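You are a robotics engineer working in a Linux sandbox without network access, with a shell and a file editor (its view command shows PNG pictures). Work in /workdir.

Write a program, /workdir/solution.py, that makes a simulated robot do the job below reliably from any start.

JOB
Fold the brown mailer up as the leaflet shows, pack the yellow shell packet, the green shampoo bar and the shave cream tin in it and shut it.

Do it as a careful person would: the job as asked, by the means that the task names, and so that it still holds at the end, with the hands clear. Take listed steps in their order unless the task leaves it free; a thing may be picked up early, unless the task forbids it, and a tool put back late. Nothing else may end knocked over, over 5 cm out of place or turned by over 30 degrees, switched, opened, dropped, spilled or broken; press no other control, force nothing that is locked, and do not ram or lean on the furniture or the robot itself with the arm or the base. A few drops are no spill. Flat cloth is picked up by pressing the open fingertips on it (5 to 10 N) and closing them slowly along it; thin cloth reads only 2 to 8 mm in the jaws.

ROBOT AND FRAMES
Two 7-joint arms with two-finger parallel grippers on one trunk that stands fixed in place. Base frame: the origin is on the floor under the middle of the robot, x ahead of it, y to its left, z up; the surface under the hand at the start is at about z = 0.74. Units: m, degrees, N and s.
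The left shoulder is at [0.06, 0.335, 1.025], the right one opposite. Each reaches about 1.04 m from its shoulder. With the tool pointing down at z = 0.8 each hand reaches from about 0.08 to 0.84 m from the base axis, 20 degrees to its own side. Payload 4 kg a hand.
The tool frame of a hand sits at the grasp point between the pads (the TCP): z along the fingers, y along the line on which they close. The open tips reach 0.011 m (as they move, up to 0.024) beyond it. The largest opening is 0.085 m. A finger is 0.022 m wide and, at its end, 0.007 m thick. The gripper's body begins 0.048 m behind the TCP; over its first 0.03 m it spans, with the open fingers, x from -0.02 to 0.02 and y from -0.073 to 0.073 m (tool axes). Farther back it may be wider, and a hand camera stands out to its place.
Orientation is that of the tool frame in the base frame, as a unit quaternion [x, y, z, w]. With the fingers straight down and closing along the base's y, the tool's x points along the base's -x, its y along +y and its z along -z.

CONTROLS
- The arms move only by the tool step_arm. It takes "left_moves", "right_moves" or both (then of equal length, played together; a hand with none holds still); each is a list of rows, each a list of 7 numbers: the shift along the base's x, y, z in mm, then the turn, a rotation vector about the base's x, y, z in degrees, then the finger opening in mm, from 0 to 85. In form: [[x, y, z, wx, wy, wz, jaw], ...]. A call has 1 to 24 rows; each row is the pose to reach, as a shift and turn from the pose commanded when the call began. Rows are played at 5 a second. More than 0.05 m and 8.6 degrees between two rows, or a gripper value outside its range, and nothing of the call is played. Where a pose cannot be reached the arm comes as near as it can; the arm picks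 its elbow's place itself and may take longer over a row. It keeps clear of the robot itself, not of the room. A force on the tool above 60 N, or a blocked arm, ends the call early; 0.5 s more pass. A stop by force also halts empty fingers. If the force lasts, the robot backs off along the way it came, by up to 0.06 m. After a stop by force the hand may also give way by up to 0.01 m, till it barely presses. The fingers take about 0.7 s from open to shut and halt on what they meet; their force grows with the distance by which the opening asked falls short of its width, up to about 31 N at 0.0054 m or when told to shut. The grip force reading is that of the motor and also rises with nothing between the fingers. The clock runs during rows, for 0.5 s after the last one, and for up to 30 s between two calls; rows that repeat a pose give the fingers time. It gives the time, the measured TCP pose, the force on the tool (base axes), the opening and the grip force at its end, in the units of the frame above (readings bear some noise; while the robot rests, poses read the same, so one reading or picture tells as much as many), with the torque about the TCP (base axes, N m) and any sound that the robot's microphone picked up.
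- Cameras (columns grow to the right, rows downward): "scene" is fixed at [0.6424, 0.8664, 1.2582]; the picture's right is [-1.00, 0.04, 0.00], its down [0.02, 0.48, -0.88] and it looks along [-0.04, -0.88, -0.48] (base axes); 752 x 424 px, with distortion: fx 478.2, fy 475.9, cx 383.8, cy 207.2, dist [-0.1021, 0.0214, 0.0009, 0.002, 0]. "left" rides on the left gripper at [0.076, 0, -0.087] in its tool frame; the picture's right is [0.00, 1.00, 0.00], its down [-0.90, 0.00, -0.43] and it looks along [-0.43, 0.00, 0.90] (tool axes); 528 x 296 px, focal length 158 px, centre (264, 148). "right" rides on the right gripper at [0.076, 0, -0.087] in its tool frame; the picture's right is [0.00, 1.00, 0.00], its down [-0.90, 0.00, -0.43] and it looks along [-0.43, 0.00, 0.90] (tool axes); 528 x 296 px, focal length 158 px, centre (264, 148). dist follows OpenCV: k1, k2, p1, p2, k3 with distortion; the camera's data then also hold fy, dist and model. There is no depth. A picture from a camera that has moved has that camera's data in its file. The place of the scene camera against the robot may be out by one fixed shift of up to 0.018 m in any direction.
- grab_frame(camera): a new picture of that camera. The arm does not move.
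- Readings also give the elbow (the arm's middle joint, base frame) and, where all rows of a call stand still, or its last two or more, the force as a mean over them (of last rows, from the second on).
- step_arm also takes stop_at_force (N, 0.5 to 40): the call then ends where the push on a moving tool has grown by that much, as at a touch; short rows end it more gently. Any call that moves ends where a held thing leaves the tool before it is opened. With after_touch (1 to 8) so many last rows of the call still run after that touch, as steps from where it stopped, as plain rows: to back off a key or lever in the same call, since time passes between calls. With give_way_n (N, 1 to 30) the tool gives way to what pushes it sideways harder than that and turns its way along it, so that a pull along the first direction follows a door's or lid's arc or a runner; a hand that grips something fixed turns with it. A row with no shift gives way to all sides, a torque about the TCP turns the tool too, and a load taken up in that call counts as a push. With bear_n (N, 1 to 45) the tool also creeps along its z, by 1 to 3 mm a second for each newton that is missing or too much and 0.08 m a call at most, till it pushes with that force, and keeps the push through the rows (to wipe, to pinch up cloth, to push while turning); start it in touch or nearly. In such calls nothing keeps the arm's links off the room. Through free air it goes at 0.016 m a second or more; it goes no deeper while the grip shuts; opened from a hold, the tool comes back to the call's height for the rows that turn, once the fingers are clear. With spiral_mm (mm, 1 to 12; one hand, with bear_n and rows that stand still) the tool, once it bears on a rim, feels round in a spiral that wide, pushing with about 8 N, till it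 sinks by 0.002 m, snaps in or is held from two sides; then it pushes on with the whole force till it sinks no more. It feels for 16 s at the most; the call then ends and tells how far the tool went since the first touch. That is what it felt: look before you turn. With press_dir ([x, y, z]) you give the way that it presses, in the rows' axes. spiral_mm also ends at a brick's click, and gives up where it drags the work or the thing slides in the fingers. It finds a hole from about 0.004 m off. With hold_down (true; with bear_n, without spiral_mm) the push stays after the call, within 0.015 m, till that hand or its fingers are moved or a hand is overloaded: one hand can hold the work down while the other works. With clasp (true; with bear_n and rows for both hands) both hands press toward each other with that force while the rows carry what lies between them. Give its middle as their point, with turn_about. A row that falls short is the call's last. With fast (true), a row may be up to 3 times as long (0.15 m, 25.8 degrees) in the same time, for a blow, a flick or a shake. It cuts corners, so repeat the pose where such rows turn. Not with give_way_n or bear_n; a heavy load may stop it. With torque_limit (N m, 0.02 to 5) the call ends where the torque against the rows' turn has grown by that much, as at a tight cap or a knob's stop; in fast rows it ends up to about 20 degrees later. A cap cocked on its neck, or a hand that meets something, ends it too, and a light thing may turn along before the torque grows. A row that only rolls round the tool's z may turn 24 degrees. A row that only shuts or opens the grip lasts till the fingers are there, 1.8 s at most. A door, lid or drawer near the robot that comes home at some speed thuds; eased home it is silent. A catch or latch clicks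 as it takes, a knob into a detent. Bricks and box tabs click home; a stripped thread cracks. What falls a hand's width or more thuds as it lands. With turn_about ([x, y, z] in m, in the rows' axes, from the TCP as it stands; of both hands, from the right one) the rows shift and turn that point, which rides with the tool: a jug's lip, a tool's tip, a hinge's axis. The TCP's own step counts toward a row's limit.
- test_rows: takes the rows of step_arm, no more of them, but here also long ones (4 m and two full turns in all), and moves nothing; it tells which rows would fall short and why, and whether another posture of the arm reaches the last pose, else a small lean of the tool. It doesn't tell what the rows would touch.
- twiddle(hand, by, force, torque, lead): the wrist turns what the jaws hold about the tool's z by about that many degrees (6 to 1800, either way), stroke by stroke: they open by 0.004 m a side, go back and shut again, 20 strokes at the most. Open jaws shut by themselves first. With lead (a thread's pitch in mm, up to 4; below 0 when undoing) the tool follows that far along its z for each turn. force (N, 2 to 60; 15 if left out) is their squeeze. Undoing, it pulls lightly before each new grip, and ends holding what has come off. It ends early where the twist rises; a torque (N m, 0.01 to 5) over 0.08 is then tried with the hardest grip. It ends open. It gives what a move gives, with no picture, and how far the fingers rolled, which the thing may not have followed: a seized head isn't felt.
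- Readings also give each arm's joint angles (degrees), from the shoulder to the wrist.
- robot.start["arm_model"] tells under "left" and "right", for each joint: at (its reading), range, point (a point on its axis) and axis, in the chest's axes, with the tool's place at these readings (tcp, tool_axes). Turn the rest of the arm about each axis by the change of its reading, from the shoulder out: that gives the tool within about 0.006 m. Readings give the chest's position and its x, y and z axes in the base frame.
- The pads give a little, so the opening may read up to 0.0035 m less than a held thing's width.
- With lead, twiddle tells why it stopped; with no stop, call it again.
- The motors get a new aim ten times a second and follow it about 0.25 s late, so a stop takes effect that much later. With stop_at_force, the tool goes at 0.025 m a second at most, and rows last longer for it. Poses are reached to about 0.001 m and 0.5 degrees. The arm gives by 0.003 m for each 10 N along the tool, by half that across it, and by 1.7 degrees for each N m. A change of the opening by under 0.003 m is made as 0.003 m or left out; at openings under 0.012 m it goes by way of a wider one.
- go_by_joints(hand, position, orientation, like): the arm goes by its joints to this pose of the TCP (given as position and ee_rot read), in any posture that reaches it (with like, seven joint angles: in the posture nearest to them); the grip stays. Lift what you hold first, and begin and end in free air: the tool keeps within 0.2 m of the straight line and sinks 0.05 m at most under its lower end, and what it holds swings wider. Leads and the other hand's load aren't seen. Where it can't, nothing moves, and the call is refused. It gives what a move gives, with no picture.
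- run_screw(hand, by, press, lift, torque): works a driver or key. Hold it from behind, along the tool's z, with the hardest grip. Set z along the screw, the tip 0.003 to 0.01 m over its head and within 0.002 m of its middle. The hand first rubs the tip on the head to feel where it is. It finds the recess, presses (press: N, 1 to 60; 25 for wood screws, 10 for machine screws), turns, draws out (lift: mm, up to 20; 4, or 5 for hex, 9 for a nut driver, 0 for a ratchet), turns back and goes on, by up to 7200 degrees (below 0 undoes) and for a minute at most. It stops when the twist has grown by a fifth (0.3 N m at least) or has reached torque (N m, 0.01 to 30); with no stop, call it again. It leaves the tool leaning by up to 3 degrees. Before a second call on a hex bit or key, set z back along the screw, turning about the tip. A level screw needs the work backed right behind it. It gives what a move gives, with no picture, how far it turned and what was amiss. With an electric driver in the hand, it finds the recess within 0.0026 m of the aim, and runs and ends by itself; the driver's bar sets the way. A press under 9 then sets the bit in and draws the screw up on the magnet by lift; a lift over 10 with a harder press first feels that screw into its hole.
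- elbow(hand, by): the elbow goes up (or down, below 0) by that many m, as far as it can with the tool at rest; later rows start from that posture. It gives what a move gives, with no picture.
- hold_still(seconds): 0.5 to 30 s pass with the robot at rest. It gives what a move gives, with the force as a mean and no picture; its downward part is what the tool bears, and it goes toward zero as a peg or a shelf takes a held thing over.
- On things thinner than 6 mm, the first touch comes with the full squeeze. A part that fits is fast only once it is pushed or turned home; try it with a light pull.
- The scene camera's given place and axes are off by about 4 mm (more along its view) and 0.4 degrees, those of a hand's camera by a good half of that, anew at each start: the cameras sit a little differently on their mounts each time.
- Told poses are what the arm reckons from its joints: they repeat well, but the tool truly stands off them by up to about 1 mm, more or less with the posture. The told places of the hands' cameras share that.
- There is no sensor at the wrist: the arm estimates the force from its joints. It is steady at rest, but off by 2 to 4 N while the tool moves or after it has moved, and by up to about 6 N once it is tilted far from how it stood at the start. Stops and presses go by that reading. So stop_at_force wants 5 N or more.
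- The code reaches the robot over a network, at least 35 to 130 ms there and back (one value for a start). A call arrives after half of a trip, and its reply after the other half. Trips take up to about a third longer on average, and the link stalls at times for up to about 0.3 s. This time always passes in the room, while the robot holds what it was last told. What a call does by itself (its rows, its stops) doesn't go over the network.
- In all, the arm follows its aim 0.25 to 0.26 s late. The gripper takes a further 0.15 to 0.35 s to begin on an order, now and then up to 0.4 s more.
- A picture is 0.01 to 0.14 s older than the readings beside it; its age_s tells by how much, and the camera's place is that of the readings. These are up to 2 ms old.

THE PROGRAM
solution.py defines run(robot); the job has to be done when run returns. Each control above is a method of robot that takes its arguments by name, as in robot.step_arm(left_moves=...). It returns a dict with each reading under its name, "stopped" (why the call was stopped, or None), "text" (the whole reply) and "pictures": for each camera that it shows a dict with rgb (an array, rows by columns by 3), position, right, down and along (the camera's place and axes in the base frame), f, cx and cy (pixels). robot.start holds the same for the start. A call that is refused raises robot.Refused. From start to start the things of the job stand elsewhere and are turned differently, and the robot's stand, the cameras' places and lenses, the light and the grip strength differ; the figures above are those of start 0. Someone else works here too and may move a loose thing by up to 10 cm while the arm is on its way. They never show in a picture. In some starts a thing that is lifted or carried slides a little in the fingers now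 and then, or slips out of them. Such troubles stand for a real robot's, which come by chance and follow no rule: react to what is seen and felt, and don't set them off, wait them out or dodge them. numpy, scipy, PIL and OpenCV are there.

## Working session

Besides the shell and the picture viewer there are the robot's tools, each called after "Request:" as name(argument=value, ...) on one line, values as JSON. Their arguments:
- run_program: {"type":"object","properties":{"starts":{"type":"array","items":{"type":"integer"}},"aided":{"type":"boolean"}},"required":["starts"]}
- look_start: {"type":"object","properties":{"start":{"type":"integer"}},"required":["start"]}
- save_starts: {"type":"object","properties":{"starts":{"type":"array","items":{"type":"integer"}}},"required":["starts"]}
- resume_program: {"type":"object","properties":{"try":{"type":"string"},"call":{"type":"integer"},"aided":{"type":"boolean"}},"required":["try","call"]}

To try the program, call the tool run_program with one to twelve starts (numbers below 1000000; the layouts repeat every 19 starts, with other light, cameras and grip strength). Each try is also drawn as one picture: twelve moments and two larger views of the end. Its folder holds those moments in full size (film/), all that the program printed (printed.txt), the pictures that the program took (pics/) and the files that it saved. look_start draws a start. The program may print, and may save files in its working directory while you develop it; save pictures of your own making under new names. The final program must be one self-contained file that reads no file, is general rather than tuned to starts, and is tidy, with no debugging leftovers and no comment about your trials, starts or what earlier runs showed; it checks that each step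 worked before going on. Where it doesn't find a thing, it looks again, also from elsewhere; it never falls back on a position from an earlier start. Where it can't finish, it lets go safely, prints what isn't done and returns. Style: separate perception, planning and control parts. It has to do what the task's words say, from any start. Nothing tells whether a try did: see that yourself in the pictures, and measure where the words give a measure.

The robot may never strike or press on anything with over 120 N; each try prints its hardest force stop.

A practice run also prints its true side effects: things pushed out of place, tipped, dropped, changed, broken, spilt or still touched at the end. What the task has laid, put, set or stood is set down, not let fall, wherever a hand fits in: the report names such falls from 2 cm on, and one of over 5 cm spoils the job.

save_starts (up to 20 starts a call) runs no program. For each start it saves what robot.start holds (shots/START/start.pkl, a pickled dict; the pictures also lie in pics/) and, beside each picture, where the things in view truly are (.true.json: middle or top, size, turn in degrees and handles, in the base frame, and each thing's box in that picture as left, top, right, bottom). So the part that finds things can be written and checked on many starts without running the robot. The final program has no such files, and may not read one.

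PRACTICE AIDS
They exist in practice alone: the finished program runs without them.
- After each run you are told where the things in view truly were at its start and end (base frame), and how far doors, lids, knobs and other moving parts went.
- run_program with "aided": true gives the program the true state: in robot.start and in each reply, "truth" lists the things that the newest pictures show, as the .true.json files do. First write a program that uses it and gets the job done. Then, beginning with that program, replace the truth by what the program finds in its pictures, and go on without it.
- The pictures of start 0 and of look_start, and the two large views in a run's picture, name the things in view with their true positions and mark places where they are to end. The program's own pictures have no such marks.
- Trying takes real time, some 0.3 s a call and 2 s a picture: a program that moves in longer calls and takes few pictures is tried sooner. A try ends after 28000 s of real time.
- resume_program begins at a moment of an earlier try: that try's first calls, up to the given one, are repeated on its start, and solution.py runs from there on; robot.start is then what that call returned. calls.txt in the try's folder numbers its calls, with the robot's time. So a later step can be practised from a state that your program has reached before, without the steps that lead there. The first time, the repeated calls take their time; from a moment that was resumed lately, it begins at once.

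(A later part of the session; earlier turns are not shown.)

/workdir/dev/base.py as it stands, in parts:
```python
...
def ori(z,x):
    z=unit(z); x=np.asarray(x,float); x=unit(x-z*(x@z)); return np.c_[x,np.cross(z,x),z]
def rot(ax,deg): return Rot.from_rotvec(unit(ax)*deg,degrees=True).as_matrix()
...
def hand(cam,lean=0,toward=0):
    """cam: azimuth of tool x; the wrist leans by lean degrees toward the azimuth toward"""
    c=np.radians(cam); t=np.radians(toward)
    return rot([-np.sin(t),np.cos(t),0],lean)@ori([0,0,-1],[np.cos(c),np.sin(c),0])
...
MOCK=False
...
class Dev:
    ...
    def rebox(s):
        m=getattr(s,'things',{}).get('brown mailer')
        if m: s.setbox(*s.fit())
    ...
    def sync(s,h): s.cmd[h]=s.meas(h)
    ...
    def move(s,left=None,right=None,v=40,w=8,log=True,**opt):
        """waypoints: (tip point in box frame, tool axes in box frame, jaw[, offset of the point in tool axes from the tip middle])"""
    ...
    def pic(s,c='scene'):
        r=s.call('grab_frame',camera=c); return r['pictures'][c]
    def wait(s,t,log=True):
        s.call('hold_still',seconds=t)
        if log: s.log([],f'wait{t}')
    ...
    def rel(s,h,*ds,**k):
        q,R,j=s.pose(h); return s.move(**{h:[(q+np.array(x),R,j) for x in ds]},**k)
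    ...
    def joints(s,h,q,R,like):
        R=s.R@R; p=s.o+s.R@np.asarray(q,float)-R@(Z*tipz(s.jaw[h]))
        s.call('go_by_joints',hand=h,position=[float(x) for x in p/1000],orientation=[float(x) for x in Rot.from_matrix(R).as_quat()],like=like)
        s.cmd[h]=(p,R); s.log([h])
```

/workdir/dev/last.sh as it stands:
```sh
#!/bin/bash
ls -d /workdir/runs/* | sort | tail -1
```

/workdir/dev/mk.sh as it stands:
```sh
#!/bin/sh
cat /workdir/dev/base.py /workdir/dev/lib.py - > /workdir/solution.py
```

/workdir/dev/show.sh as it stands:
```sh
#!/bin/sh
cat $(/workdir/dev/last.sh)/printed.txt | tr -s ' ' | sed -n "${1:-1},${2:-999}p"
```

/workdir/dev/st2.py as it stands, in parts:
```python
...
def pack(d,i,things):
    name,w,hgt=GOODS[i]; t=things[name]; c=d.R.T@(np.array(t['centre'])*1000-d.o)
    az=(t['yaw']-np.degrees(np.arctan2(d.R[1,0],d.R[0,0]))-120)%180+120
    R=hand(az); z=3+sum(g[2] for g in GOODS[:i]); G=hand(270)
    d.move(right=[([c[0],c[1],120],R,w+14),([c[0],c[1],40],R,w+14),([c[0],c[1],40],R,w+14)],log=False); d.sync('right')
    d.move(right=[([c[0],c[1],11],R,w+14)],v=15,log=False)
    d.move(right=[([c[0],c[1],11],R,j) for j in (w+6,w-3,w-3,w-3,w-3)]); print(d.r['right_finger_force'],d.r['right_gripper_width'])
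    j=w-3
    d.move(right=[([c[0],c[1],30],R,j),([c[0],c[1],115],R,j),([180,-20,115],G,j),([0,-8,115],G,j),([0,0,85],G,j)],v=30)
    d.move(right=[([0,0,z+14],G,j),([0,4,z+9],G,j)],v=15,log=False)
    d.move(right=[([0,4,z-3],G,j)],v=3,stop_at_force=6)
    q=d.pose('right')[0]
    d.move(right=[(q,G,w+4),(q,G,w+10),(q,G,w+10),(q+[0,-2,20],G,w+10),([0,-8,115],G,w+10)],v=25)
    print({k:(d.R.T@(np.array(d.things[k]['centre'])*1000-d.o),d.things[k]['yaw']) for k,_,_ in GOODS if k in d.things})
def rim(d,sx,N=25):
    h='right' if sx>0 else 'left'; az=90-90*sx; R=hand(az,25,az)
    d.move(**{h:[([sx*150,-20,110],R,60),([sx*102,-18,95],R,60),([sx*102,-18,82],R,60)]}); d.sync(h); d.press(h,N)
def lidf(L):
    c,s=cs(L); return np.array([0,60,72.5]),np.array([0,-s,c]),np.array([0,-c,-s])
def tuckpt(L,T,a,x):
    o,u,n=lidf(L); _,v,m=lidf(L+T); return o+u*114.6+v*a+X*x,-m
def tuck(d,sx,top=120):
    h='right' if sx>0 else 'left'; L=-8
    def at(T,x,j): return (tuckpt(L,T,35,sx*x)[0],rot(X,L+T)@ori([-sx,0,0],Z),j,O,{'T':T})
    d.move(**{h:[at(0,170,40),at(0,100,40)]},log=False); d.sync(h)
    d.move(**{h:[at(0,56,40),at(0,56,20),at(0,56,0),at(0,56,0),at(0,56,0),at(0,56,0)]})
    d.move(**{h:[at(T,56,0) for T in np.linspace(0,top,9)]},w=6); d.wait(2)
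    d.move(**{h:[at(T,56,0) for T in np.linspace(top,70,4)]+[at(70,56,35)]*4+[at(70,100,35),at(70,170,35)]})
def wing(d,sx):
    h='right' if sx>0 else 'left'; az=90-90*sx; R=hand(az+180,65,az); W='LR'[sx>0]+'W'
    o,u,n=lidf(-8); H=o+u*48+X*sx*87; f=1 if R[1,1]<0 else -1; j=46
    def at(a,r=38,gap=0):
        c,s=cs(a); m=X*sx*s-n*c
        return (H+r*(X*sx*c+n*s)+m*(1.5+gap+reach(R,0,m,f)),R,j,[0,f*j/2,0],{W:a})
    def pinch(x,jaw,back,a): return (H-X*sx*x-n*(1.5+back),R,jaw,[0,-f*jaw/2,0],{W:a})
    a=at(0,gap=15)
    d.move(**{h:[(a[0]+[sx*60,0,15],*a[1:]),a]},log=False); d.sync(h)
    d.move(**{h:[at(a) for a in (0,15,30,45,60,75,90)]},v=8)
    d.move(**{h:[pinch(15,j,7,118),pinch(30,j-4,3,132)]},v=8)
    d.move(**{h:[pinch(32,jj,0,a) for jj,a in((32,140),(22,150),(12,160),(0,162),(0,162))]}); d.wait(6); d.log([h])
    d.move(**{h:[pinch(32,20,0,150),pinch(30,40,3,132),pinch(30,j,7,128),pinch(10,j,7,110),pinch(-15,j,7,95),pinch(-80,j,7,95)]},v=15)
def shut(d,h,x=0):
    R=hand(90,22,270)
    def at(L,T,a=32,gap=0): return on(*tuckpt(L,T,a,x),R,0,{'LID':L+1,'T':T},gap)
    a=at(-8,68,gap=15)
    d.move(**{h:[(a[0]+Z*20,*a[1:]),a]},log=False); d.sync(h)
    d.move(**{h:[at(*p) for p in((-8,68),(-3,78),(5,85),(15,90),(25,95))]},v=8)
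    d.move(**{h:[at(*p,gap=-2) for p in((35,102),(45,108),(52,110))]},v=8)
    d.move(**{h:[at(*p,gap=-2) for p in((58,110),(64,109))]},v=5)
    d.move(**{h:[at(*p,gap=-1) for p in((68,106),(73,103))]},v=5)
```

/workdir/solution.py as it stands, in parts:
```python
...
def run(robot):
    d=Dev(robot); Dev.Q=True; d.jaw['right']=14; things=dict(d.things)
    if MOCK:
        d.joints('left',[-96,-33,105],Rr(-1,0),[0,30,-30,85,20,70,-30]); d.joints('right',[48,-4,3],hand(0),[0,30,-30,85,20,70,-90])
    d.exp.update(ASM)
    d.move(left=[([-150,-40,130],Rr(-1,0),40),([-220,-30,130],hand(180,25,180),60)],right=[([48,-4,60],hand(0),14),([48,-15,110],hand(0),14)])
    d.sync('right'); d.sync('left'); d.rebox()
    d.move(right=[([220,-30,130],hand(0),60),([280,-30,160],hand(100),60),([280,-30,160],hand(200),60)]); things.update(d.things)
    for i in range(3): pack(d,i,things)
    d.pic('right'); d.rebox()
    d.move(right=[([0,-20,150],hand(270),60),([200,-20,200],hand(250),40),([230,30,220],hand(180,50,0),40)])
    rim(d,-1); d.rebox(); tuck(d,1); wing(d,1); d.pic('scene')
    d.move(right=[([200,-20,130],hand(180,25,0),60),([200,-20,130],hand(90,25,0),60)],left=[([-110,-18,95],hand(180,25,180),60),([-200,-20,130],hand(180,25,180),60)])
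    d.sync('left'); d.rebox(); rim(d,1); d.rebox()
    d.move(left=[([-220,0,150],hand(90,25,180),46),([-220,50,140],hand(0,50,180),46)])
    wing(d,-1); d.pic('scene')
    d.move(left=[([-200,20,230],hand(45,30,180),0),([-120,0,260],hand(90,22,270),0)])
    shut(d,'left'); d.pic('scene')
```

```bash
cd /workdir; python3 - <<'EOF'
s=open('dev/st2.py').read()
s=s.replace("rot(X,L+T)@ori([-sx,0,0],Z)","rot(X,L+T)@ori([-sx,0,0],-Z)")
s=s.replace("R=hand(az+180,65,az); W=","R=hand(az,65,az); W=")
s=s.replace("d.move(right=[([c[0],c[1],120],R,w+14),([c[0],c[1],40]","d.move(right=[([210,-30,115],G,w+14),([c[0],c[1],115],R,w+14),([c[0],c[1],40]")
s=s.replace("([180,-20,115],G,j)","([210,-30,115],G,j)")
open('dev/st2.py','w').write(s)
s=open('/tmp/run.txt').read()
i=s.index("    d.move(right=[([0,-20,150]")
s=s[:i]+'''    d.move(right=[([220,-30,130],hand(270),60),([240,-40,130],hand(180),60),([240,-40,130],hand(90),60),([220,-30,130],hand(0,25,0),60)],left=[([-220,30,200],hand(180,50,180),40)])
    rim(d,1); d.rebox(); tuck(d,-1); wing(d,-1); d.pic('scene')
    d.move(left=[([-200,-20,130],hand(180,25,180),60)],right=[([110,-18,95],hand(0,25,0),60),([200,-20,130],hand(0,25,0),60)])
    d.sync('right'); d.rebox(); rim(d,-1); d.rebox()
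    d.move(right=[([220,50,140],hand(0,50,0),46)])
    wing(d,1); d.pic('scene')
    d.move(right=[([200,20,230],hand(45,30,0),0),([120,0,260],hand(90,22,270),0)])
    shut(d,'right'); d.pic('scene')
'''
open('/tmp/run.txt','w').write(s)
EOF
cat dev/st1.py dev/st2.py /tmp/run.txt | dev/mk.sh; python3 dev/mock.py 12 2 2>&1 | cut -c1-200 | grep -v "^{"
```

```text
#1 l [-96. -33. 105.] q6,21,-15,130,40,17,-55
#2 r [48. -4.  3.] q37,56,-18,72,18,54,-148
#3 l [-220.  -30.  130.] q-39,31,-21,106,-16,55,-60 r [ 48. -15. 110.] q37,48,-20,69,16,66,-147
   MOCK elbow 5 right
#5 r [280. -30. 160.] q22,25,-6,100,3,55,11
#6 r [280. -30. 160.] q10,27,-23,99,12,56,72
#10 r [396.  33.  11.] q2,42,-11,103,13,35,63
0 0.049
#12 r [ 0.  0. 85.] q35,58,-35,57,30,72,115
#14 r [0. 4. 3.] q35,64,-33,60,33,64,114
#15 r [ -0.  -8. 115.] q35,56,-35,57,30,75,115
#18 r [404. 113.  11.] q1,49,-12,87,12,46,67
0 0.042
#20 r [ 0.  0. 85.] q35,58,-35,57,30,72,115
#22 r [ 0.  4. 17.] q35,63,-33,59,32,65,114
#23 r [ -0.  -8. 115.] q35,56,-35,56,30,75,115
#26 r [412. 192.  11.] q-0,58,-12,67,12,57,71
0 0.051
#28 r [ 0.  0. 85.] q35,58,-34,57,30,72,115
#30 r [ 0.  4. 33.] q35,62,-33,59,32,67,114
#31 r [ -0.  -8. 115.] q35,56,-35,57,29,75,115
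#34 l [-220.   30.  200.] q-48,45,-26,84,-27,80,-54 r [220. -30. 130.] q27,27,15,111,-46,46,-71
#35 r [102. -18.  82.] q38,38,11,102,-50,39,-80
   MOCK 36 r:back+/RO=-2.5@0 r:pad-/RBE=-2.3@0
#37 r [102. -18.  52.] q36,41,9,103,-53,35,-76
#38 r [102. -18.  52.] q36,41,9,103,-53,35,-76
   MOCK 40 l:pad+/T=-1.7@3
#40 l [-56.   80.8 220.6] q-42,69,-36,85,-49,79,-51
   MOCK 41 l:pad-/T=-1.6@22 l:drv-/LW=-1.4@23 l:coup-/LW=-1.3@23
   MOCK elbow 42 left
#42 l [-56.   42.7 175.8] q-25,65,-2,92,-67,98,85
   MOCK 43 l:drv-/LW=-3.0@0 l:foll-/LW=1.4@0
#43 l [-56.   43.5 172.9] q-26,65,-3,92,-66,97,90
#44
   MOCK 45 l:pad+/T=-1.6@7
#45 l [-170.    45.   202.4] q-36,65,-3,80,-59,107,31
   MOCK 47 l:back-/LW=-1.5@1
#47 l [-93.1  52.1 125.3] q-20,55,7,93,-60,85,-28
   MOCK 48 l:pad-/LW=-1.5@3 l:spring+/LID=0.0@4 l:spring+/LW=1.0@4 l:foll+/LID=1.6@4
#48 l [-57.   50.1 119.4] q-17,54,5,96,-63,81,-27
   MOCK 49 l:spring+/LW=-2.7@2 l:spring+/LID=-2.4@0 l:pad+/LW=-2.3@2 l:pad+/LID=-2.1@0 l:pad-/LID=-2.0@3 l:foll+/LID=-1.4@0 l:foll+/LW=-0.9@2
#49 l [-55.   68.2 119.8] q-16,55,5,92,-63,82,-30
#50
#50 l [-55.   68.2 119.8] q-16,55,5,92,-63,82,-30
#51 l [-167.    52.1  118.8] q-26,58,9,85,-56,92,-28
   MOCK 53 r:pad+/RO=-3.2@1 r:pad-/RO=-2.9@1 r:back-/RO=-2.2@0 r:pad+/RT=-2.0@1 r:pad-/RT=-2.0@1 r:back-/RT=-1.5@0
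#53 l [-200.  -20.  130.] q-5,30,23,107,-38,63,-40 r [200. -20. 130.] q29,29,14,108,-45,46,-74
#54 l [-102.  -18.   82.] q5,33,18,114,-47,51,-44
   MOCK 55 l:back-/LO=-2.5@0 l:pad+/LBE=-2.3@0
#56 l [-102.  -18.   52.] q3,37,16,115,-50,47,-39
#57 l [-102.  -18.   52.] q3,37,16,115,-50,47,-39
#58 r [220.  50. 140.] q3,41,4,102,-65,62,-44
   MOCK 60 r:back+/RW=-1.5@1
#60 r [ 93.1  52.1 125.3] q5,52,-7,100,-83,59,-31
   MOCK 61 r:pad+/RW=-1.5@3 r:spring-/LID=0.0@4 r:spring-/RW=1.0@4 r:foll-/LID=1.6@4
#61 r [ 57.   50.1 119.4] q9,54,-8,99,-86,56,-31
   MOCK 62 r:spring-/RW=-2.7@2 r:spring-/LID=-2.4@0 r:pad-/RW=-2.3@2 r:pad-/LID=-2.1@0 r:pad+/LID=-2.0@3 r:foll-/LID=-1.4@0 r:foll-/RW=-0.9@2
#62 r [ 55.   68.2 119.8] q9,55,-7,95,-84,57,-34
#63
#63 r [ 55.   68.2 119.8] q9,55,-7,95,-84,57,-34
#64 r [167.   52.1 118.8] q-2,53,-4,102,-77,65,-29
#66 r [120.  -0. 260.] q58,23,11,87,15,57,-55
#68 r [ -0.  -17.7 163. ] q66,39,11,77,14,53,-65
#69 r [ -0.  -47.7 115.1] q70,41,13,84,15,46,-71
#70 r [ -0.  -56.   92.1] q71,43,13,86,16,42,-73
#71 r [ -0.  -62.2  74.8] q72,44,14,88,16,40,-74
time 165.79999999999959 {'left': array([  3.,  37.,  16., 115., -50.,  47., -39.]), 'right': array([ 72.,  44.,  14.,  88.,  16.,  40., -74.])}
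```

```bash
cd /workdir; sed -i 's/Dev.Q=True/Dev.Q=False/' /tmp/run.txt; cat dev/st1.py dev/st2.py /tmp/run.txt | dev/mk.sh; tail -2 runs/035*/calls.txt
```

```text
146 329.1 s step_arm
147 330.3 s step_arm
```

Request:
resume_program(try="035_start12", call=147, aided=true)

```text
start 12: the program crashed; ended at 380 s after 19 calls; force stops 0; side effects: none; picture: runs/036_start12/film.png
truly, at the start (base frame, m): brown mailer middle [0.478, 0.144, 0.741], turned -90.0 degrees; yellow shell packet middle [0.511, -0.252, 0.756], turned 84.0 degrees; brown mailer inside top [0.482, 0.144, 0.743], turned -90.0 degrees; green shampoo bar middle [0.591, -0.26, 0.756], turned 84.0 degrees; shave cream tin middle [0.67, -0.268, 0.756], turned 84.0 degrees; brown goods board middle [0.591, -0.26, 0.744], turned 84.0 degrees; brown mailer front wall middle [0.384, 0.145, 0.741], turned to 0.0 degrees (shut 90.0, open 0.0); brown mailer right front ear middle [0.384, 0.024, 0.741], turned to -0.0 degrees (shut 90.0, open 0.0); brown mailer right outer wall middle [0.477, 0.01, 0.741], turned to -0.0 degrees (shut 90.0, open 0.0); brown mailer back wall middle [0.573, 0.144, 0.741], turned to -0.0 degrees (shut 90.0, open 0.0); brown mailer right inner wall middle [0.477, -0.067, 0.741], turned to 0.0 degrees (shut 90.0, open 0.0); brown mailer left front ear middle [0.386, 0.266, 0.741], turned to -0.0 degrees (shut 90.0, open 0.0); brown mailer left outer wall middle [0.479, 0.278, 0.741], turned to -0.0 degrees (shut 90.0, open 0.0); brown mailer right wall top middle [0.477, -0.028, 0.741], turned to 0.0 degrees (shut 90.0, open 0.0); brown mailer right back ear middle [0.571, 0.023, 0.741], turned to 0.0 degrees (shut 90.0, open 0.0); brown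 mailer left back ear middle [0.572, 0.265, 0.741], turned to 0.0 degrees (shut 90.0, open 0.0)
truly, at the end (base frame, m): brown mailer middle [0.471, 0.139, 0.741], turned -92.0 degrees; yellow shell packet middle [0.475, 0.14, 0.751], turned 178.0 degrees; brown mailer inside top [0.475, 0.139, 0.743], turned -92.0 degrees; green shampoo bar middle [0.475, 0.139, 0.768], turned 178.0 degrees; shave cream tin middle [0.67, -0.268, 0.756], turned 84.0 degrees; brown mailer lid middle [0.539, 0.137, 0.869], turned to -6.9 degrees (shut 90.0, open 0.0); brown mailer front wall middle [0.411, 0.141, 0.777], turned to 89.1 degrees (shut 90.0, open 0.0); brown mailer right wall top middle [0.468, 0.044, 0.812], turned to 93.0 degrees (shut 90.0, open 0.0); brown mailer left wall top middle [0.474, 0.234, 0.812], turned to 92.9 degrees (shut 90.0, open 0.0); brown mailer back wall middle [0.53, 0.137, 0.777], turned to 89.3 degrees (shut 90.0, open 0.0); brown mailer tuck flap middle [0.55, 0.137, 0.958], turned to 0.5 degrees (shut 90.0, open 0.0); brown mailer right inner wall middle [0.468, 0.048, 0.777], turned to 86.4 degrees (shut 90.0, open 0.0); brown mailer left inner wall middle [0.474, 0.23, 0.777], turned to 86.5 degrees (shut 90.0, open 0.0); brown mailer right lid wing middle [0.535, 0.024, 0.869], turned to 0.0 degrees (shut 90.0, open 0.0); brown mailer left lid wing middle [0.542, 0.25, 0.87], turned to 0.0 degrees (shut 90.0, open 0.0); brown mailer right outer wall middle [0.468, 0.041, 0.777], turned to 89.6 degrees (shut 90.0, open 0.0)
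truly, parts that move: brown mailer front wall turns from 90 (shut) to 0 (open) degrees: 0 at the start, 0 to 89.1 on the way, 89.1 at the end; brown mailer right front ear turns from 90 (shut) to 0 (open) degrees: -0 at the start, -0 to -0 on the way, -0 at the end; brown mailer right outer wall turns from 90 (shut) to 0 (open) degrees: -0 at the start, -0 to 89.6 on the way, 89.6 at the end; brown mailer back wall turns from 90 (shut) to 0 (open) degrees: -0 at the start, -0 to 89.3 on the way, 89.3 at the end; brown mailer right inner wall turns from 90 (shut) to 0 (open) degrees: 0 at the start, 0 to 86.4 on the way, 86.4 at the end; brown mailer left front ear turns from 90 (shut) to 0 (open) degrees: -0 at the start, -0 to 90 on the way, 89.5 at the end; brown mailer left outer wall turns from 90 (shut) to 0 (open) degrees: -0 at the start, -0 to 90.3 on the way, 89.6 at the end; brown mailer right wall top turns from 90 (shut) to 0 (open) degrees: 0 at the start, 0 to 93.1 on the way, 93 at the end
#1 334s l: tip[-219.6 -30.4 128.8] F[-0.9 -0.5 0.6] w60 r: tip[52.6 -20.9 89.] F[-0.8 0.6 -1.8] w14 box[2.1 -2.9] -92.0/0 RT93 RI86 RO90 LID-7 F89 RBE90 B89 LT93 LI86
#3 341s r: tip[280.7 -29.8 160.2] F[-1.2 0.2 -0.7] w60 box[0. 0.] -92.0/0 LT93 LO90 LFE90 LI86 RT93 RO90 RI86 RBE90 LID-7 F89
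#6 349s r: tip[389. 53.4 10.9] F[-0.3 -1.2 -1.4] w51 box[0. 0.] -92.0/0 LT93 LO90 LFE90 LI86 LID-7 F89 B89 RBE90
7.3 0.0511
#8 356s r: tip[-0.3 -0.6 84.] F[-0.6 -2.5 -2.1] w51 box[0. 0.] -92.0/0 LID-7 F89 B89 LT93 RT93 LI86 RI86 LO90 RO90 LFE90 RBE90
#10 359s r: tip[-1.1 4. 4.4] F[0. -0.9 -0.6] w51 box[0. 0.] -92.0/0 B89 F89 LI86 RI86 LO90 RO90 RBE90 LFE90 LT93 RT93 LID-7
#11 361s r: tip[0.8 -8.7 115.] F[0.4 -0.8 -2.1] w62 box[0. 0.] -92.0/0 LID-7 F89 RT93 LT93 B89 RI86 LI86 RO90 LO90
{'yellow shell packet': (array([-1.1,  4. , 11. ]), 178.0), 'green shampoo bar': (array([394.6, 133.9,  16. ]), 84.0)}
#14 368s r: tip[394.2 134. 11.1] F[0.4 -0.9 -2.3] w45 box[0. 0.] -92.0/0 LT93 LO90 LFE90 LI86 LID-7 F89 B89 RBE90
20.3 0.0451
#16 375s r: tip[0.1 -0.3 84.9] F[-0.8 -1.1 -1.4] w45 box[0. 0.] -92.0/0 LID-7 B89 F89 RT93 LT93 RI86 LI86 RO90 LO90 RBE90 LFE90
#18 378s r: tip[-0.8 4.6 20.7] F[0.8 -1.4 0.1] w45 box[0. 0.] -92.0/0 B89 F89 LI86 RI86 LO90 RO90 LT93 RBE90 RT93 LFE90 LID-7
#19 380s r: tip[0.4 -8.6 115.2] F[-0.2 -0.1 -1.] w55 box[0. 0.] -92.0/0 LID-7 F89 RT93 LT93 B89 RI86 LI86 RO90 LO90
{'yellow shell packet': (array([-1.1,  4. , 11. ]), 178.0), 'green shampoo bar': (array([-0.1,  4. , 28. ]), 178.0)}
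Traceback (most recent call last):
  File "solution.py", line 416, in run
    for i in range(3): pack(d,i,things)
                       ~~~~^^^^^^^^^^^^
  File "solution.py", line 358, in pack
    name,w,hgt=GOODS[i]; t=things[name]; c=d.R.T@(np.array(t['centre'])*1000-d.o)
                           ~~~~~~^^^^^^
KeyError: 'shave cream tin'
```

```bash
cd /workdir; python3 - <<'EOF'
s=open('/tmp/run.txt').read()
a=s.index("    d.move(left=[([-150,-40,130]"); b=s.index("    d.pic('right')")
s=s[:a]+"    pack(d,2,{'shave cream tin':{'centre':[0.67,-0.268,0.756],'yaw':84}})\n"+s[b:]
s=s.replace("d.jaw['right']=14; ","")
open('/tmp/run.txt','w').write(s)
EOF
cat dev/st1.py dev/st2.py /tmp/run.txt | dev/mk.sh; tail -1 runs/036*/calls.txt
```

```text
166 380.2 s step_arm
```

Request:
resume_program(try="036_start12", call=166, aided=true)

```text
start 12: the program ran to its end; ended at 498 s after 49 calls; force stops 0; side effects: kit box left side is still touched; kit box left roll is still touched; picture: runs/037_start12/film.png
truly, at the start (base frame, m): brown mailer middle [0.478, 0.144, 0.741], turned -90.0 degrees; yellow shell packet middle [0.511, -0.252, 0.756], turned 84.0 degrees; brown mailer inside top [0.482, 0.144, 0.743], turned -90.0 degrees; green shampoo bar middle [0.591, -0.26, 0.756], turned 84.0 degrees; shave cream tin middle [0.67, -0.268, 0.756], turned 84.0 degrees; brown goods board middle [0.591, -0.26, 0.744], turned 84.0 degrees; brown mailer front wall middle [0.384, 0.145, 0.741], turned to 0.0 degrees (shut 90.0, open 0.0); brown mailer right front ear middle [0.384, 0.024, 0.741], turned to -0.0 degrees (shut 90.0, open 0.0); brown mailer right outer wall middle [0.477, 0.01, 0.741], turned to -0.0 degrees (shut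 90.0, open 0.0); brown mailer back wall middle [0.573, 0.144, 0.741], turned to -0.0 degrees (shut 90.0, open 0.0); brown mailer right inner wall middle [0.477, -0.067, 0.741], turned to 0.0 degrees (shut 90.0, open 0.0); brown mailer left front ear middle [0.386, 0.266, 0.741], turned to -0.0 degrees (shut 90.0, open 0.0); brown mailer left outer wall middle [0.479, 0.278, 0.741], turned to -0.0 degrees (shut 90.0, open 0.0); brown mailer right wall top middle [0.477, -0.028, 0.741], turned to 0.0 degrees (shut 90.0, open 0.0); brown mailer right back ear middle [0.571, 0.023, 0.741], turned to 0.0 degrees (shut 90.0, open 0.0); brown mailer left back ear middle [0.572, 0.265, 0.741], turned to 0.0 degrees (shut 90.0, open 0.0)
truly, at the end (base frame, m): brown mailer middle [0.472, 0.139, 0.741], turned -92.0 degrees; yellow shell packet middle [0.476, 0.14, 0.751], turned 178.0 degrees; brown mailer inside top [0.476, 0.139, 0.743], turned -92.0 degrees; green shampoo bar middle [0.476, 0.139, 0.768], turned 178.0 degrees; shave cream tin middle [0.475, 0.139, 0.784], turned 178.0 degrees; brown mailer left wall top middle [0.475, 0.235, 0.812], turned to 92.8 degrees (shut 90.0, open 0.0); brown mailer left outer wall middle [0.475, 0.238, 0.777], turned to 89.6 degrees (shut 90.0, open 0.0); brown mailer left front ear middle [0.442, 0.236, 0.776], turned to 89.5 degrees (shut 90.0, open 0.0); brown mailer left inner wall middle [0.475, 0.231, 0.777], turned to 86.6 degrees (shut 90.0, open 0.0); brown mailer front wall middle [0.413, 0.141, 0.777], turned to 89.5 degrees (shut 90.0, open 0.0); brown mailer left lid wing middle [0.506, 0.22, 0.87], turned to 101.9 degrees (shut 90.0, open 0.0); brown mailer left back ear middle [0.507, 0.233, 0.775], turned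 to 89.5 degrees (shut 90.0, open 0.0); brown mailer right front ear middle [0.436, 0.045, 0.776], turned to 89.5 degrees (shut 90.0, open 0.0); brown mailer right wall top middle [0.469, 0.044, 0.812], turned to 92.9 degrees (shut 90.0, open 0.0); brown mailer right inner wall middle [0.469, 0.048, 0.777], turned to 86.5 degrees (shut 90.0, open 0.0); brown mailer lid middle [0.529, 0.137, 0.87], turned to -0.2 degrees (shut 90.0, open 0.0)
truly, parts that move: brown mailer front wall turns from 90 (shut) to 0 (open) degrees: 0 at the start, 0 to 89.5 on the way, 89.5 at the end; brown mailer right front ear turns from 90 (shut) to 0 (open) degrees: -0 at the start, -0 to 89.5 on the way, 89.5 at the end; brown mailer right outer wall turns from 90 (shut) to 0 (open) degrees: -0 at the start, -0 to 90.3 on the way, 89.6 at the end; brown mailer back wall turns from 90 (shut) to 0 (open) degrees: -0 at the start, -0 to 91.1 on the way, 91 at the end; brown mailer right inner wall turns from 90 (shut) to 0 (open) degrees: 0 at the start, 0 to 86.5 on the way, 86.5 at the end; brown mailer left front ear turns from 90 (shut) to 0 (open) degrees: -0 at the start, -0 to 89.5 on the way, 89.5 at the end; brown mailer left outer wall turns from 90 (shut) to 0 (open) degrees: -0 at the start, -0 to 90.3 on the way, 89.6 at the end; brown mailer right wall top turns from 90 (shut) to 0 (open) degrees: 0 at the start, 0 to 93 on the way, 92.9 at the end
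E90 LI87 LO90
#25 445s l: tip[-55.3 64.7 119.] F[-3.9 -7.4 2.8] w8 box[0. 0.] -92.0/0 LW172 RT93 RO90 RI86 RBE90 LT93 LBE90 T67 LI87
#26 451s wait6 box[0. 0.] -92.0/0 LW172 RT93 RO90 RI86 RBE90 LT93 LBE90 T67 LI87
#26 451s l: tip[-55.2 64.7 119.1] F[-4.2 -6.9 2.7] w8 box[0. 0.] -92.0/0 LW172 RT93 RO90 RI86 RBE90 LT93 LBE90 T67 LI87
#27 454s l: tip[-167.7 51.7 118.1] F[-1.5 -0.7 0.1] w46 box[-0. 1.] -92.0/0 RT93 RO90 RI86 RBE90 LW102 LT93 F89 LBE90 LO90 LI87
   lost 2
#30 458s l: tip[-200.2 -19.6 129.8] F[0.4 -0.3 0.] w60 r: tip[200.2 -20.6 130.3] F[0.4 -1.7 -0.6] w60 box[-0. 1.] -92.0/0 LT93 RT93 LW102 LO90 RO90 LI87 RI86 LBE90 RBE90 T67
#31 459s l: tip[-102.2 -17.8 82.] F[-0. 0.4 0.9] w60 box[0. 0.] -92.0/0 LT93 LO90 LI87 LW102 LBE90 F89 RT93 LID-6 B89 RO90
#33 462s l: tip[-100.9 -17.3 70.7] F[-0.2 -1.9 24.1] w62 box[0. 0.] -92.0/0 LT93 LO90 LI87 LBE90 LW102 F89 RT93 B89 LID-6 RO90
#34 463s l: tip[-101.4 -17.6 71.1] F[0.1 -0.9 26.] w62 box[0. 0.] -92.0/0 LT93 LO90 LI87 LBE90 LW102 F89 RT93 B89 LID-6 RO90
#35 465s r: tip[219.7 49.7 140.1] F[-0.6 -2.9 -2.3] w46 box[0. -1.] -92.0/0 LT93 LO90 LI87 LBE90 LW102 F89 B89 LID-6 T67 RT93
#37 470s r: tip[94.3 52.1 125.6] F[1.8 -1.6 -2.8] w46 box[0. -1.] -92.0/2 LT93 RW79 LO90 LI87 LW102 LBE90 RT93 RBE90 RO90 RI86 LID-2
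#38 472s r: tip[57.1 50.3 119.8] F[1.2 -1.7 -2.1] w43 box[0. -1.] -92.0/0 RW135 LT93 LO90 LI87 LBE90 LW102 RT93 LID-6 RBE90 RI86 RO90
#39 474s r: tip[54.5 64.3 120.2] F[0.5 -6.8 0.3] w8 box[0. 0.] -92.0/0 RW172 LT93 LO90 LI87 LBE90 LW102 RT93 RBE90 T67 RI86
#40 480s wait6 box[0. 0.] -92.0/0 RW172 LT93 LO90 LI87 LBE90 LW102 RT93 RBE90 T67 RI86
#40 480s r: tip[54.4 64.3 120.2] F[0.3 -6.6 0.4] w8 box[0. 0.] -92.0/0 RW172 LT93 LO90 LI87 LBE90 LW102 RT93 RBE90 T67 RI86
#41 483s r: tip[167.3 51.9 118.8] F[-2. -3. -1.5] w46 box[0. 0.] -92.0/0 LT93 LO90 LI87 LBE90 LW102 RW102 RT93 F90 RBE90 RO90 RI86
#43 487s r: tip[120.7 0.8 259.8] F[0.1 -0.3 -0.7] w0 box[0. 0.] -92.0/0 LT93 LO90 LI87 LBE90 LW102 F90 B90 LID-5 T67 RW102 RT93
#45 492s r: tip[1.4 -17. 164.3] F[-1.8 -0.2 1.5] w0 box[0. 0.] -92.0/0 LT93 T100 LO90 LW102 LI87 LBE90 LID14 RW102 F90 B91 RT93
#46 494s r: tip[1.5 -48.4 115.5] F[-0.2 -2.1 1.] w0 box[0. 0.] -92.0/0 LT93 LO90 LI87 LW102 LBE90 F90 T67 RW102 RT93 B91
#47 496s r: tip[1.2 -55.8 91.9] F[1. -1.4 -0.2] w0 box[0. 0.] -92.0/0 LT93 LO90 LI87 LW102 LBE90 F90 RT93 T67 RW102 RI86
#48 498s r: tip[1.8 -62.2 75.] F[0.8 -0.8 -0.9] w0 box[0. 0.] -92.0/0 LT93 LO90 LI87 F90 LW102 LBE90 RT93 RI86 RW102 RO90
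```

```bash
cd /workdir; dev/show.sh 1 32 | cut -c1-200; ls runs/037*/pics runs/037*/film
```

```text
#3 388s r: tip[400.1 212.9 10.7] F[0.1 -0.5 -0.9] w54 box[0. 0.] -92.0/0 LT93 LO90 LI86 LBE90 LID-7 F89 B89 RT93
20.0 0.0539
#5 394s r: tip[0.1 0.3 84.8] F[0.2 -0.9 -1.8] w54 box[0. 0.] -92.0/0 LID-7 B89 F89 RT93 LT93 RI86 LI86 RO90 LO90 RBE90 LBE90
#7 397s r: tip[-0.1 4.2 37.9] F[-0.2 -1.3 -0.4] w54 box[0. 0.] -92.0/0 B89 F89 RI86 LI86 LID-7 RT93 LT93 RO90 LO90 RBE90 LBE90
#8 399s r: tip[0.3 -8.4 114.6] F[0.8 0.1 -2.2] w64 box[0. 0.] -92.0/0 LID-7 F89 RT93 LT93 B89 RI86 LI87 RO90 LO90
{'yellow shell packet': (array([-1.1, 4. , 11. ]), 178.0), 'green shampoo bar': (array([-0.1, 4. , 28. ]), 178.0)}
#11 409s l: tip[-220.3 29.7 200.] F[-1.7 -1.8 1.1] w40 r: tip[221.1 -30.6 129.7] F[-0. -2.1 -0.6] w61 box[0. 0.] -92.0/0 RT93 RO90 RI86 RBE90 LT93 LO90 LBE90 LI87
#12 410s r: tip[102.3 -19. 81.3] F[0.4 -1.8 -1.1] w61 box[0. 0.] -92.0/0 RT93 RO90 RI86 RBE90 F89 LID-7 B89 LT93
#14 413s r: tip[100.9 -17.9 70.1] F[3.7 -6.7 22.5] w62 box[0. 0.] -92.0/0 RT93 RO90 RI86 RBE90 F89 B89 LID-7 LT93
#15 415s r: tip[101.3 -18.6 70.1] F[0.8 -1.7 23.7] w62 box[0. 0.] -92.0/0 RT93 RO90 RI86 RBE90 F89 B89 LID-7 LT93
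#17 420s l: tip[-56.1 80.7 220.9] F[-3. -2.4 3.4] w3 box[0. 0.] -92.0/0 RT93 RO90 RI86 RBE90 LID-8 F89 B89 LT93
#19 426s l: tip[-55.9 42.3 173.1] F[-2.8 -4.6 3.5] w3 box[0. 0.] -92.0/0 RT93 RO90 RI86 LW-12 RBE90 T119 LID-6 LT93 F89 LBE90
#20 428s wait2 box[0. 0.] -92.0/0 RT93 RO90 RI86 LW-12 RBE90 T119 LID-6 LT93 F89 LBE90
#21 434s l: tip[-168.6 45.6 202.5] F[-4.3 -2.5 0.2] w35 box[0. 0.] -92.0/0 RT93 RO90 RI86 RBE90 LW-1 F89 B89 LID-7 LT93 T67
#23 441s l: tip[-93.8 51.8 125.1] F[-3.8 -0. 1.8] w47 box[-1. -1.] -91.0/1 RT93 LW83 RO90 RI86 RBE90 LT93 LBE90 LO90 LI87 LID-2
#24 443s l: tip[-57.2 49.9 118.7] F[-5.9 -0.7 1.8] w42 box[-1. -0.] -91.0/0 LW137 RT93 RO90 RI86 RBE90 LID-6 LT93 LBE90 LI87 LO90
#25 445s l: tip[-55.3 64.7 119.] F[-3.9 -7.4 2.8] w8 box[0. 0.] -92.0/0 LW172 RT93 RO90 RI86 RBE90 LT93 LBE90 T67 LI87
#26 451s wait6 box[0. 0.] -92.0/0 LW172 RT93 RO90 RI86 RBE90 LT93 LBE90 T67 LI87
#26 451s l: tip[-55.2 64.7 119.1] F[-4.2 -6.9 2.7] w8 box[0. 0.] -92.0/0 LW172 RT93 RO90 RI86 RBE90 LT93 LBE90 T67 LI87
#27 454s l: tip[-167.7 51.7 118.1] F[-1.5 -0.7 0.1] w46 box[-0. 1.] -92.0/0 RT93 RO90 RI86 RBE90 LW102 LT93 F89 LBE90 LO90 LI87
 lost 2
#30 458s l: tip[-200.2 -19.6 129.8] F[0.4 -0.3 0.] w60 r: tip[200.2 -20.6 130.3] F[0.4 -1.7 -0.6] w60 box[-0. 1.] -92.0/0 LT93 RT93 LW102 LO90 RO90 LI87 RI86 LBE90 RBE90 T67
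#31 459s l: tip[-102.2 -17.8 82.] F[-0. 0.4 0.9] w60 box[0. 0.] -92.0/0 LT93 LO90 LI87 LW102 LBE90 F89 RT93 LID-6 B89 RO90
#33 462s l: tip[-100.9 -17.3 70.7] F[-0.2 -1.9 24.1] w62 box[0. 0.] -92.0/0 LT93 LO90 LI87 LBE90 LW102 F89 RT93 B89 LID-6 RO90
#34 463s l: tip[-101.4 -17.6 71.1] F[0.1 -0.9 26.] w62 box[0. 0.] -92.0/0 LT93 LO90 LI87 LBE90 LW102 F89 RT93 B89 LID-6 RO90
#35 465s r: tip[219.7 49.7 140.1] F[-0.6 -2.9 -2.3] w46 box[0. -1.] -92.0/0 LT93 LO90 LI87 LBE90 LW102 F89 B89 LID-6 T67 RT93
#37 470s r: tip[94.3 52.1 125.6] F[1.8 -1.6 -2.8] w46 box[0. -1.] -92.0/2 LT93 RW79 LO90 LI87 LW102 LBE90 RT93 RBE90 RO90 RI86 LID-2
#38 472s r: tip[57.1 50.3 119.8] F[1.2 -1.7 -2.1] w43 box[0. -1.] -92.0/0 RW135 LT93 LO90 LI87 LBE90 LW102 RT93 LID-6 RBE90 RI86 RO90
#39 474s r: tip[54.5 64.3 120.2] F[0.5 -6.8 0.3] w8 box[0. 0.] -92.0/0 RW172 LT93 LO90 LI87 LBE90 LW102 RT93 RBE90 T67 RI86
#40 480s wait6 box[0. 0.] -92.0/0 RW172 LT93 LO90 LI87 LBE90 LW102 RT93 RBE90 T67 RI86
#40 480s r: tip[54.4 64.3 120.2] F[0.3 -6.6 0.4] w8 box[0. 0.] -92.0/0 RW172 LT93 LO90 LI87 LBE90 LW102 RT93 RBE90 T67 RI86
#41 483s r: tip[167.3 51.9 118.8] F[-2. -3. -1.5] w46 box[0. 0.] -92.0/0 LT93 LO90 LI87 LBE90 LW102 RW102 RT93 F90 RBE90 RO90 RI86
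runs/037_start12/film:
00_329s.png
01_347s.png
02_366s.png
03_386s.png
04_409s.png
05_434s.png
06_434s.png
07_454s.png
08_480s.png
09_483s.png
10_498s.png
11_498s.png

runs/037_start12/pics:
223_right.json
223_right.png
244_scene.json
244_scene.png
259_scene.json
259_scene.png
266_scene.json
266_scene.png
```

View /workdir/runs/037_start12/film.png

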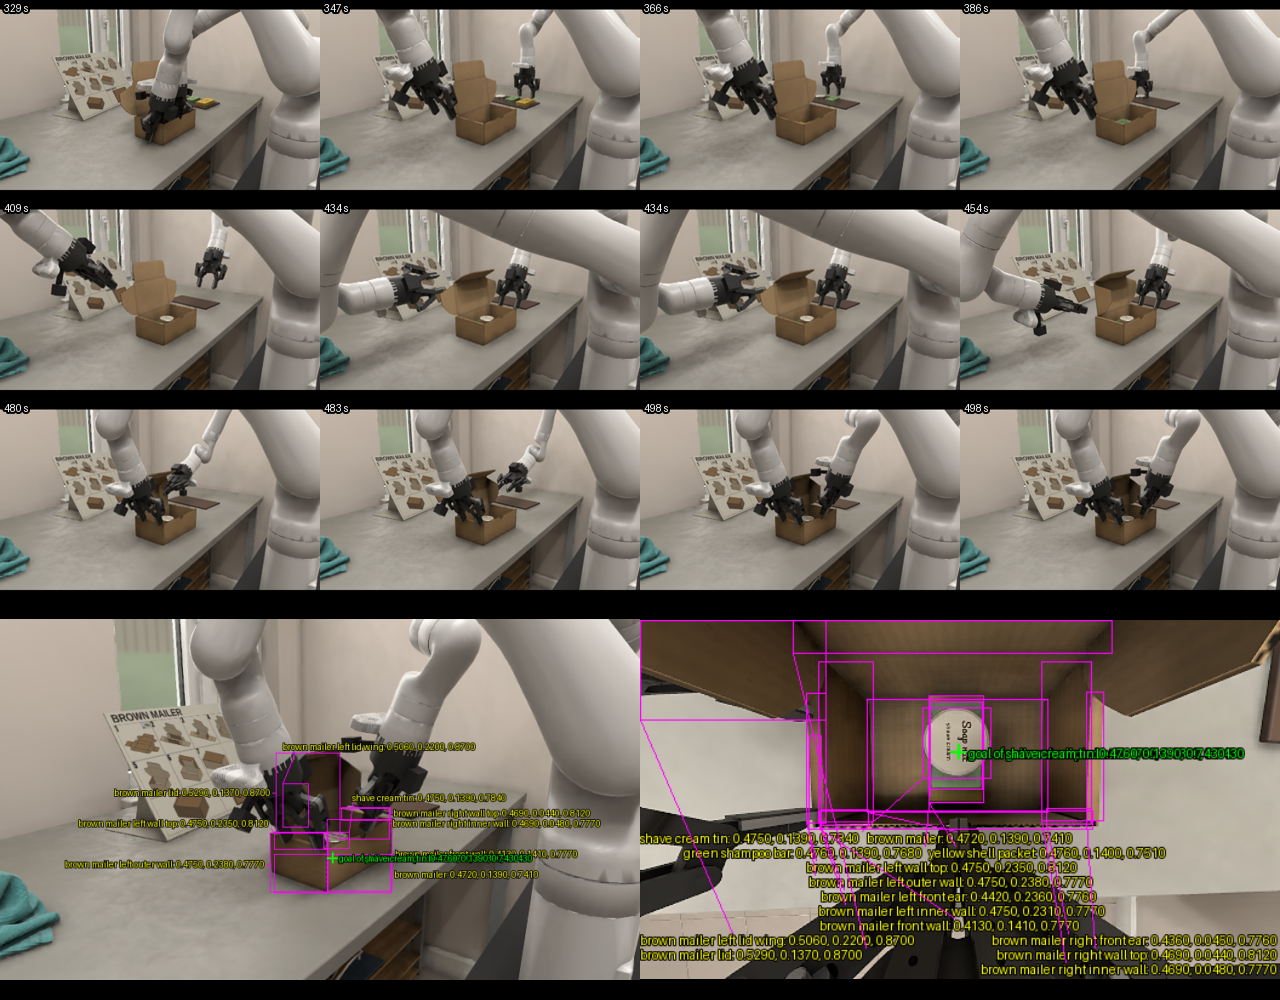

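```bash
cd /workdir
python3 - <<'EOF'
s=open('dev/st2.py').read()
i=s.index("def shut(")
s=s[:i]+'''def wedge(L,T,c,a,x=10,gr=0,gf=0,side=12):
    o,u,n=lidf(L); P=o+u*(114.6-c)-n*(1.5+gr)+X*x; Q,m=tuckpt(L,T,a,x); Q=Q+m*(1.5+gf)
    lean=np.degrees(np.arctan2((P-Q)[2],(P-Q)[1])); R=rot(X,lean)@hand(0,side,0)
    return ((P+Q)/2,R,np.linalg.norm(P-Q),[np.copysign(11,side) if side else 0,0,0],{'LID':L+1,'T':T})
def shut(d,h):
    def free(L,T,a,j,gap=0):
        Q,m=tuckpt(L,T,a,10); return (Q+m*(1.5+gap)+Y*j/2,hand(0,12,0),j,[11,0,0],{'LID':L+1,'T':T})
    a=free(-6,67,33,62,15)
    d.move(**{h:[(a[0]+[100,0,15],*a[1:]),(a[0]+Z*15,*a[1:]),a]},log=False); d.sync(h)
    d.move(**{h:[free(-6,67,33,62),free(0,85,35,62),free(6,102,36,62)]},v=8)
    d.move(**{h:[wedge(12,102,14,36),wedge(22,104,20,37)]},v=8)
    d.move(**{h:[wedge(35,108,26,38),wedge(48,113,30,38)]},v=8)
    d.move(**{h:[wedge(56,113,30,38),wedge(64,112,30,36)]},v=5)
    d.move(**{h:[wedge(70,107,30,32),wedge(74,100,28,28,gf=8)]},v=5)
    d.move(**{h:[wedge(82,95,25,18,gf=20),wedge(88,90,22,8,gf=30)]},v=5)
    d.rel(h,*[[0,0,0]]*12,bear_n=15,press_dir=[0,0,-1])
    d.rel(h,[0,0,10],[0,0,40],[0,0,80],v=8)
'''
open('dev/st2.py','w').write(s)
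EOF
cat > /tmp/run.txt <<'EOF'
ASM=dict(F=89,B=89,LO=90,RO=90,LT=90,RT=90,LI=90,RI=90,LFE=90,RFE=90,LBE=90,RBE=90,LID=-7)
def run(robot):
    d=Dev(robot); Dev.Q=False
    if MOCK:
        d.joints('left',[-101,-18,71],hand(180,25,180),[0,30,-30,85,20,70,-30]); d.joints('right',[167,52,119],hand(0,65,0),[0,53,-4,102,-77,65,-30]); d.jaw['left']=60
    d.exp.update(ASM,LW=102,RW=102,T=67)
    d.move(right=[([200,40,230],hand(0,30,0),62)])
    shut(d,'right'); d.pic('right')
    d.move(left=[([-110,-18,95],hand(180,25,180),60),([-200,-20,130],hand(180,25,180),60)]); d.wait(10); d.pic('scene')
EOF
cat dev/st1.py dev/st2.py /tmp/run.txt | dev/mk.sh; python3 dev/mock.py 12 2 2>&1 | cut -c1-200; sed -n 257,260p runs/037*/calls.txt
```

```text
#1 l [-101.  -18.   71.] q-23,37,-22,113,-20,35,-68
#2 r [167.  52. 119.] q-1,53,-4,102,-79,64,-28
   MOCK 3 l:pad+/LT=-1.5@0
#3 r [200.  40. 230.] q22,27,13,91,-41,63,-82
   MOCK 5 r:back+/T=-1.5@1 r:pad+/T=-1.5@1
#5 r [ -0.8  44.3 179.1] q49,48,19,56,-25,72,-120
#6 r [ -0.8   6.  161.8] q55,42,20,70,-23,60,-121
#7 r [ -0.8 -21.3 124.1] q76,38,30,96,-14,26,-131
#8 r [ -0.8 -32.6 100.8] q93,45,44,106,-12,9,-141
#9 r [ -0.8 -43.7  89.6] q82,41,32,102,-13,17,-137
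#10 r [ -0.8 -59.7  75.7] q61,41,15,91,-19,36,-126
#11 r [ -0.8 -59.7  75.7] q61,41,15,91,-19,36,-126
#12 r [ -0.8 -59.7 155.7] q63,35,18,85,-16,47,-129
#14 l [-200.  -20.  130.] q-35,31,-20,106,-17,54,-62
#15
time 38.699999999999946 {'left': array([-35.,  31., -20., 106., -17.,  54., -62.]), 'right': array([  63.,   35.,   18.,   85.,  -16.,   47., -129.])}
```

Request:
resume_program(try="037_start12", call=259, aided=true)

```text
refused: call: 1 to 215 in that try
```

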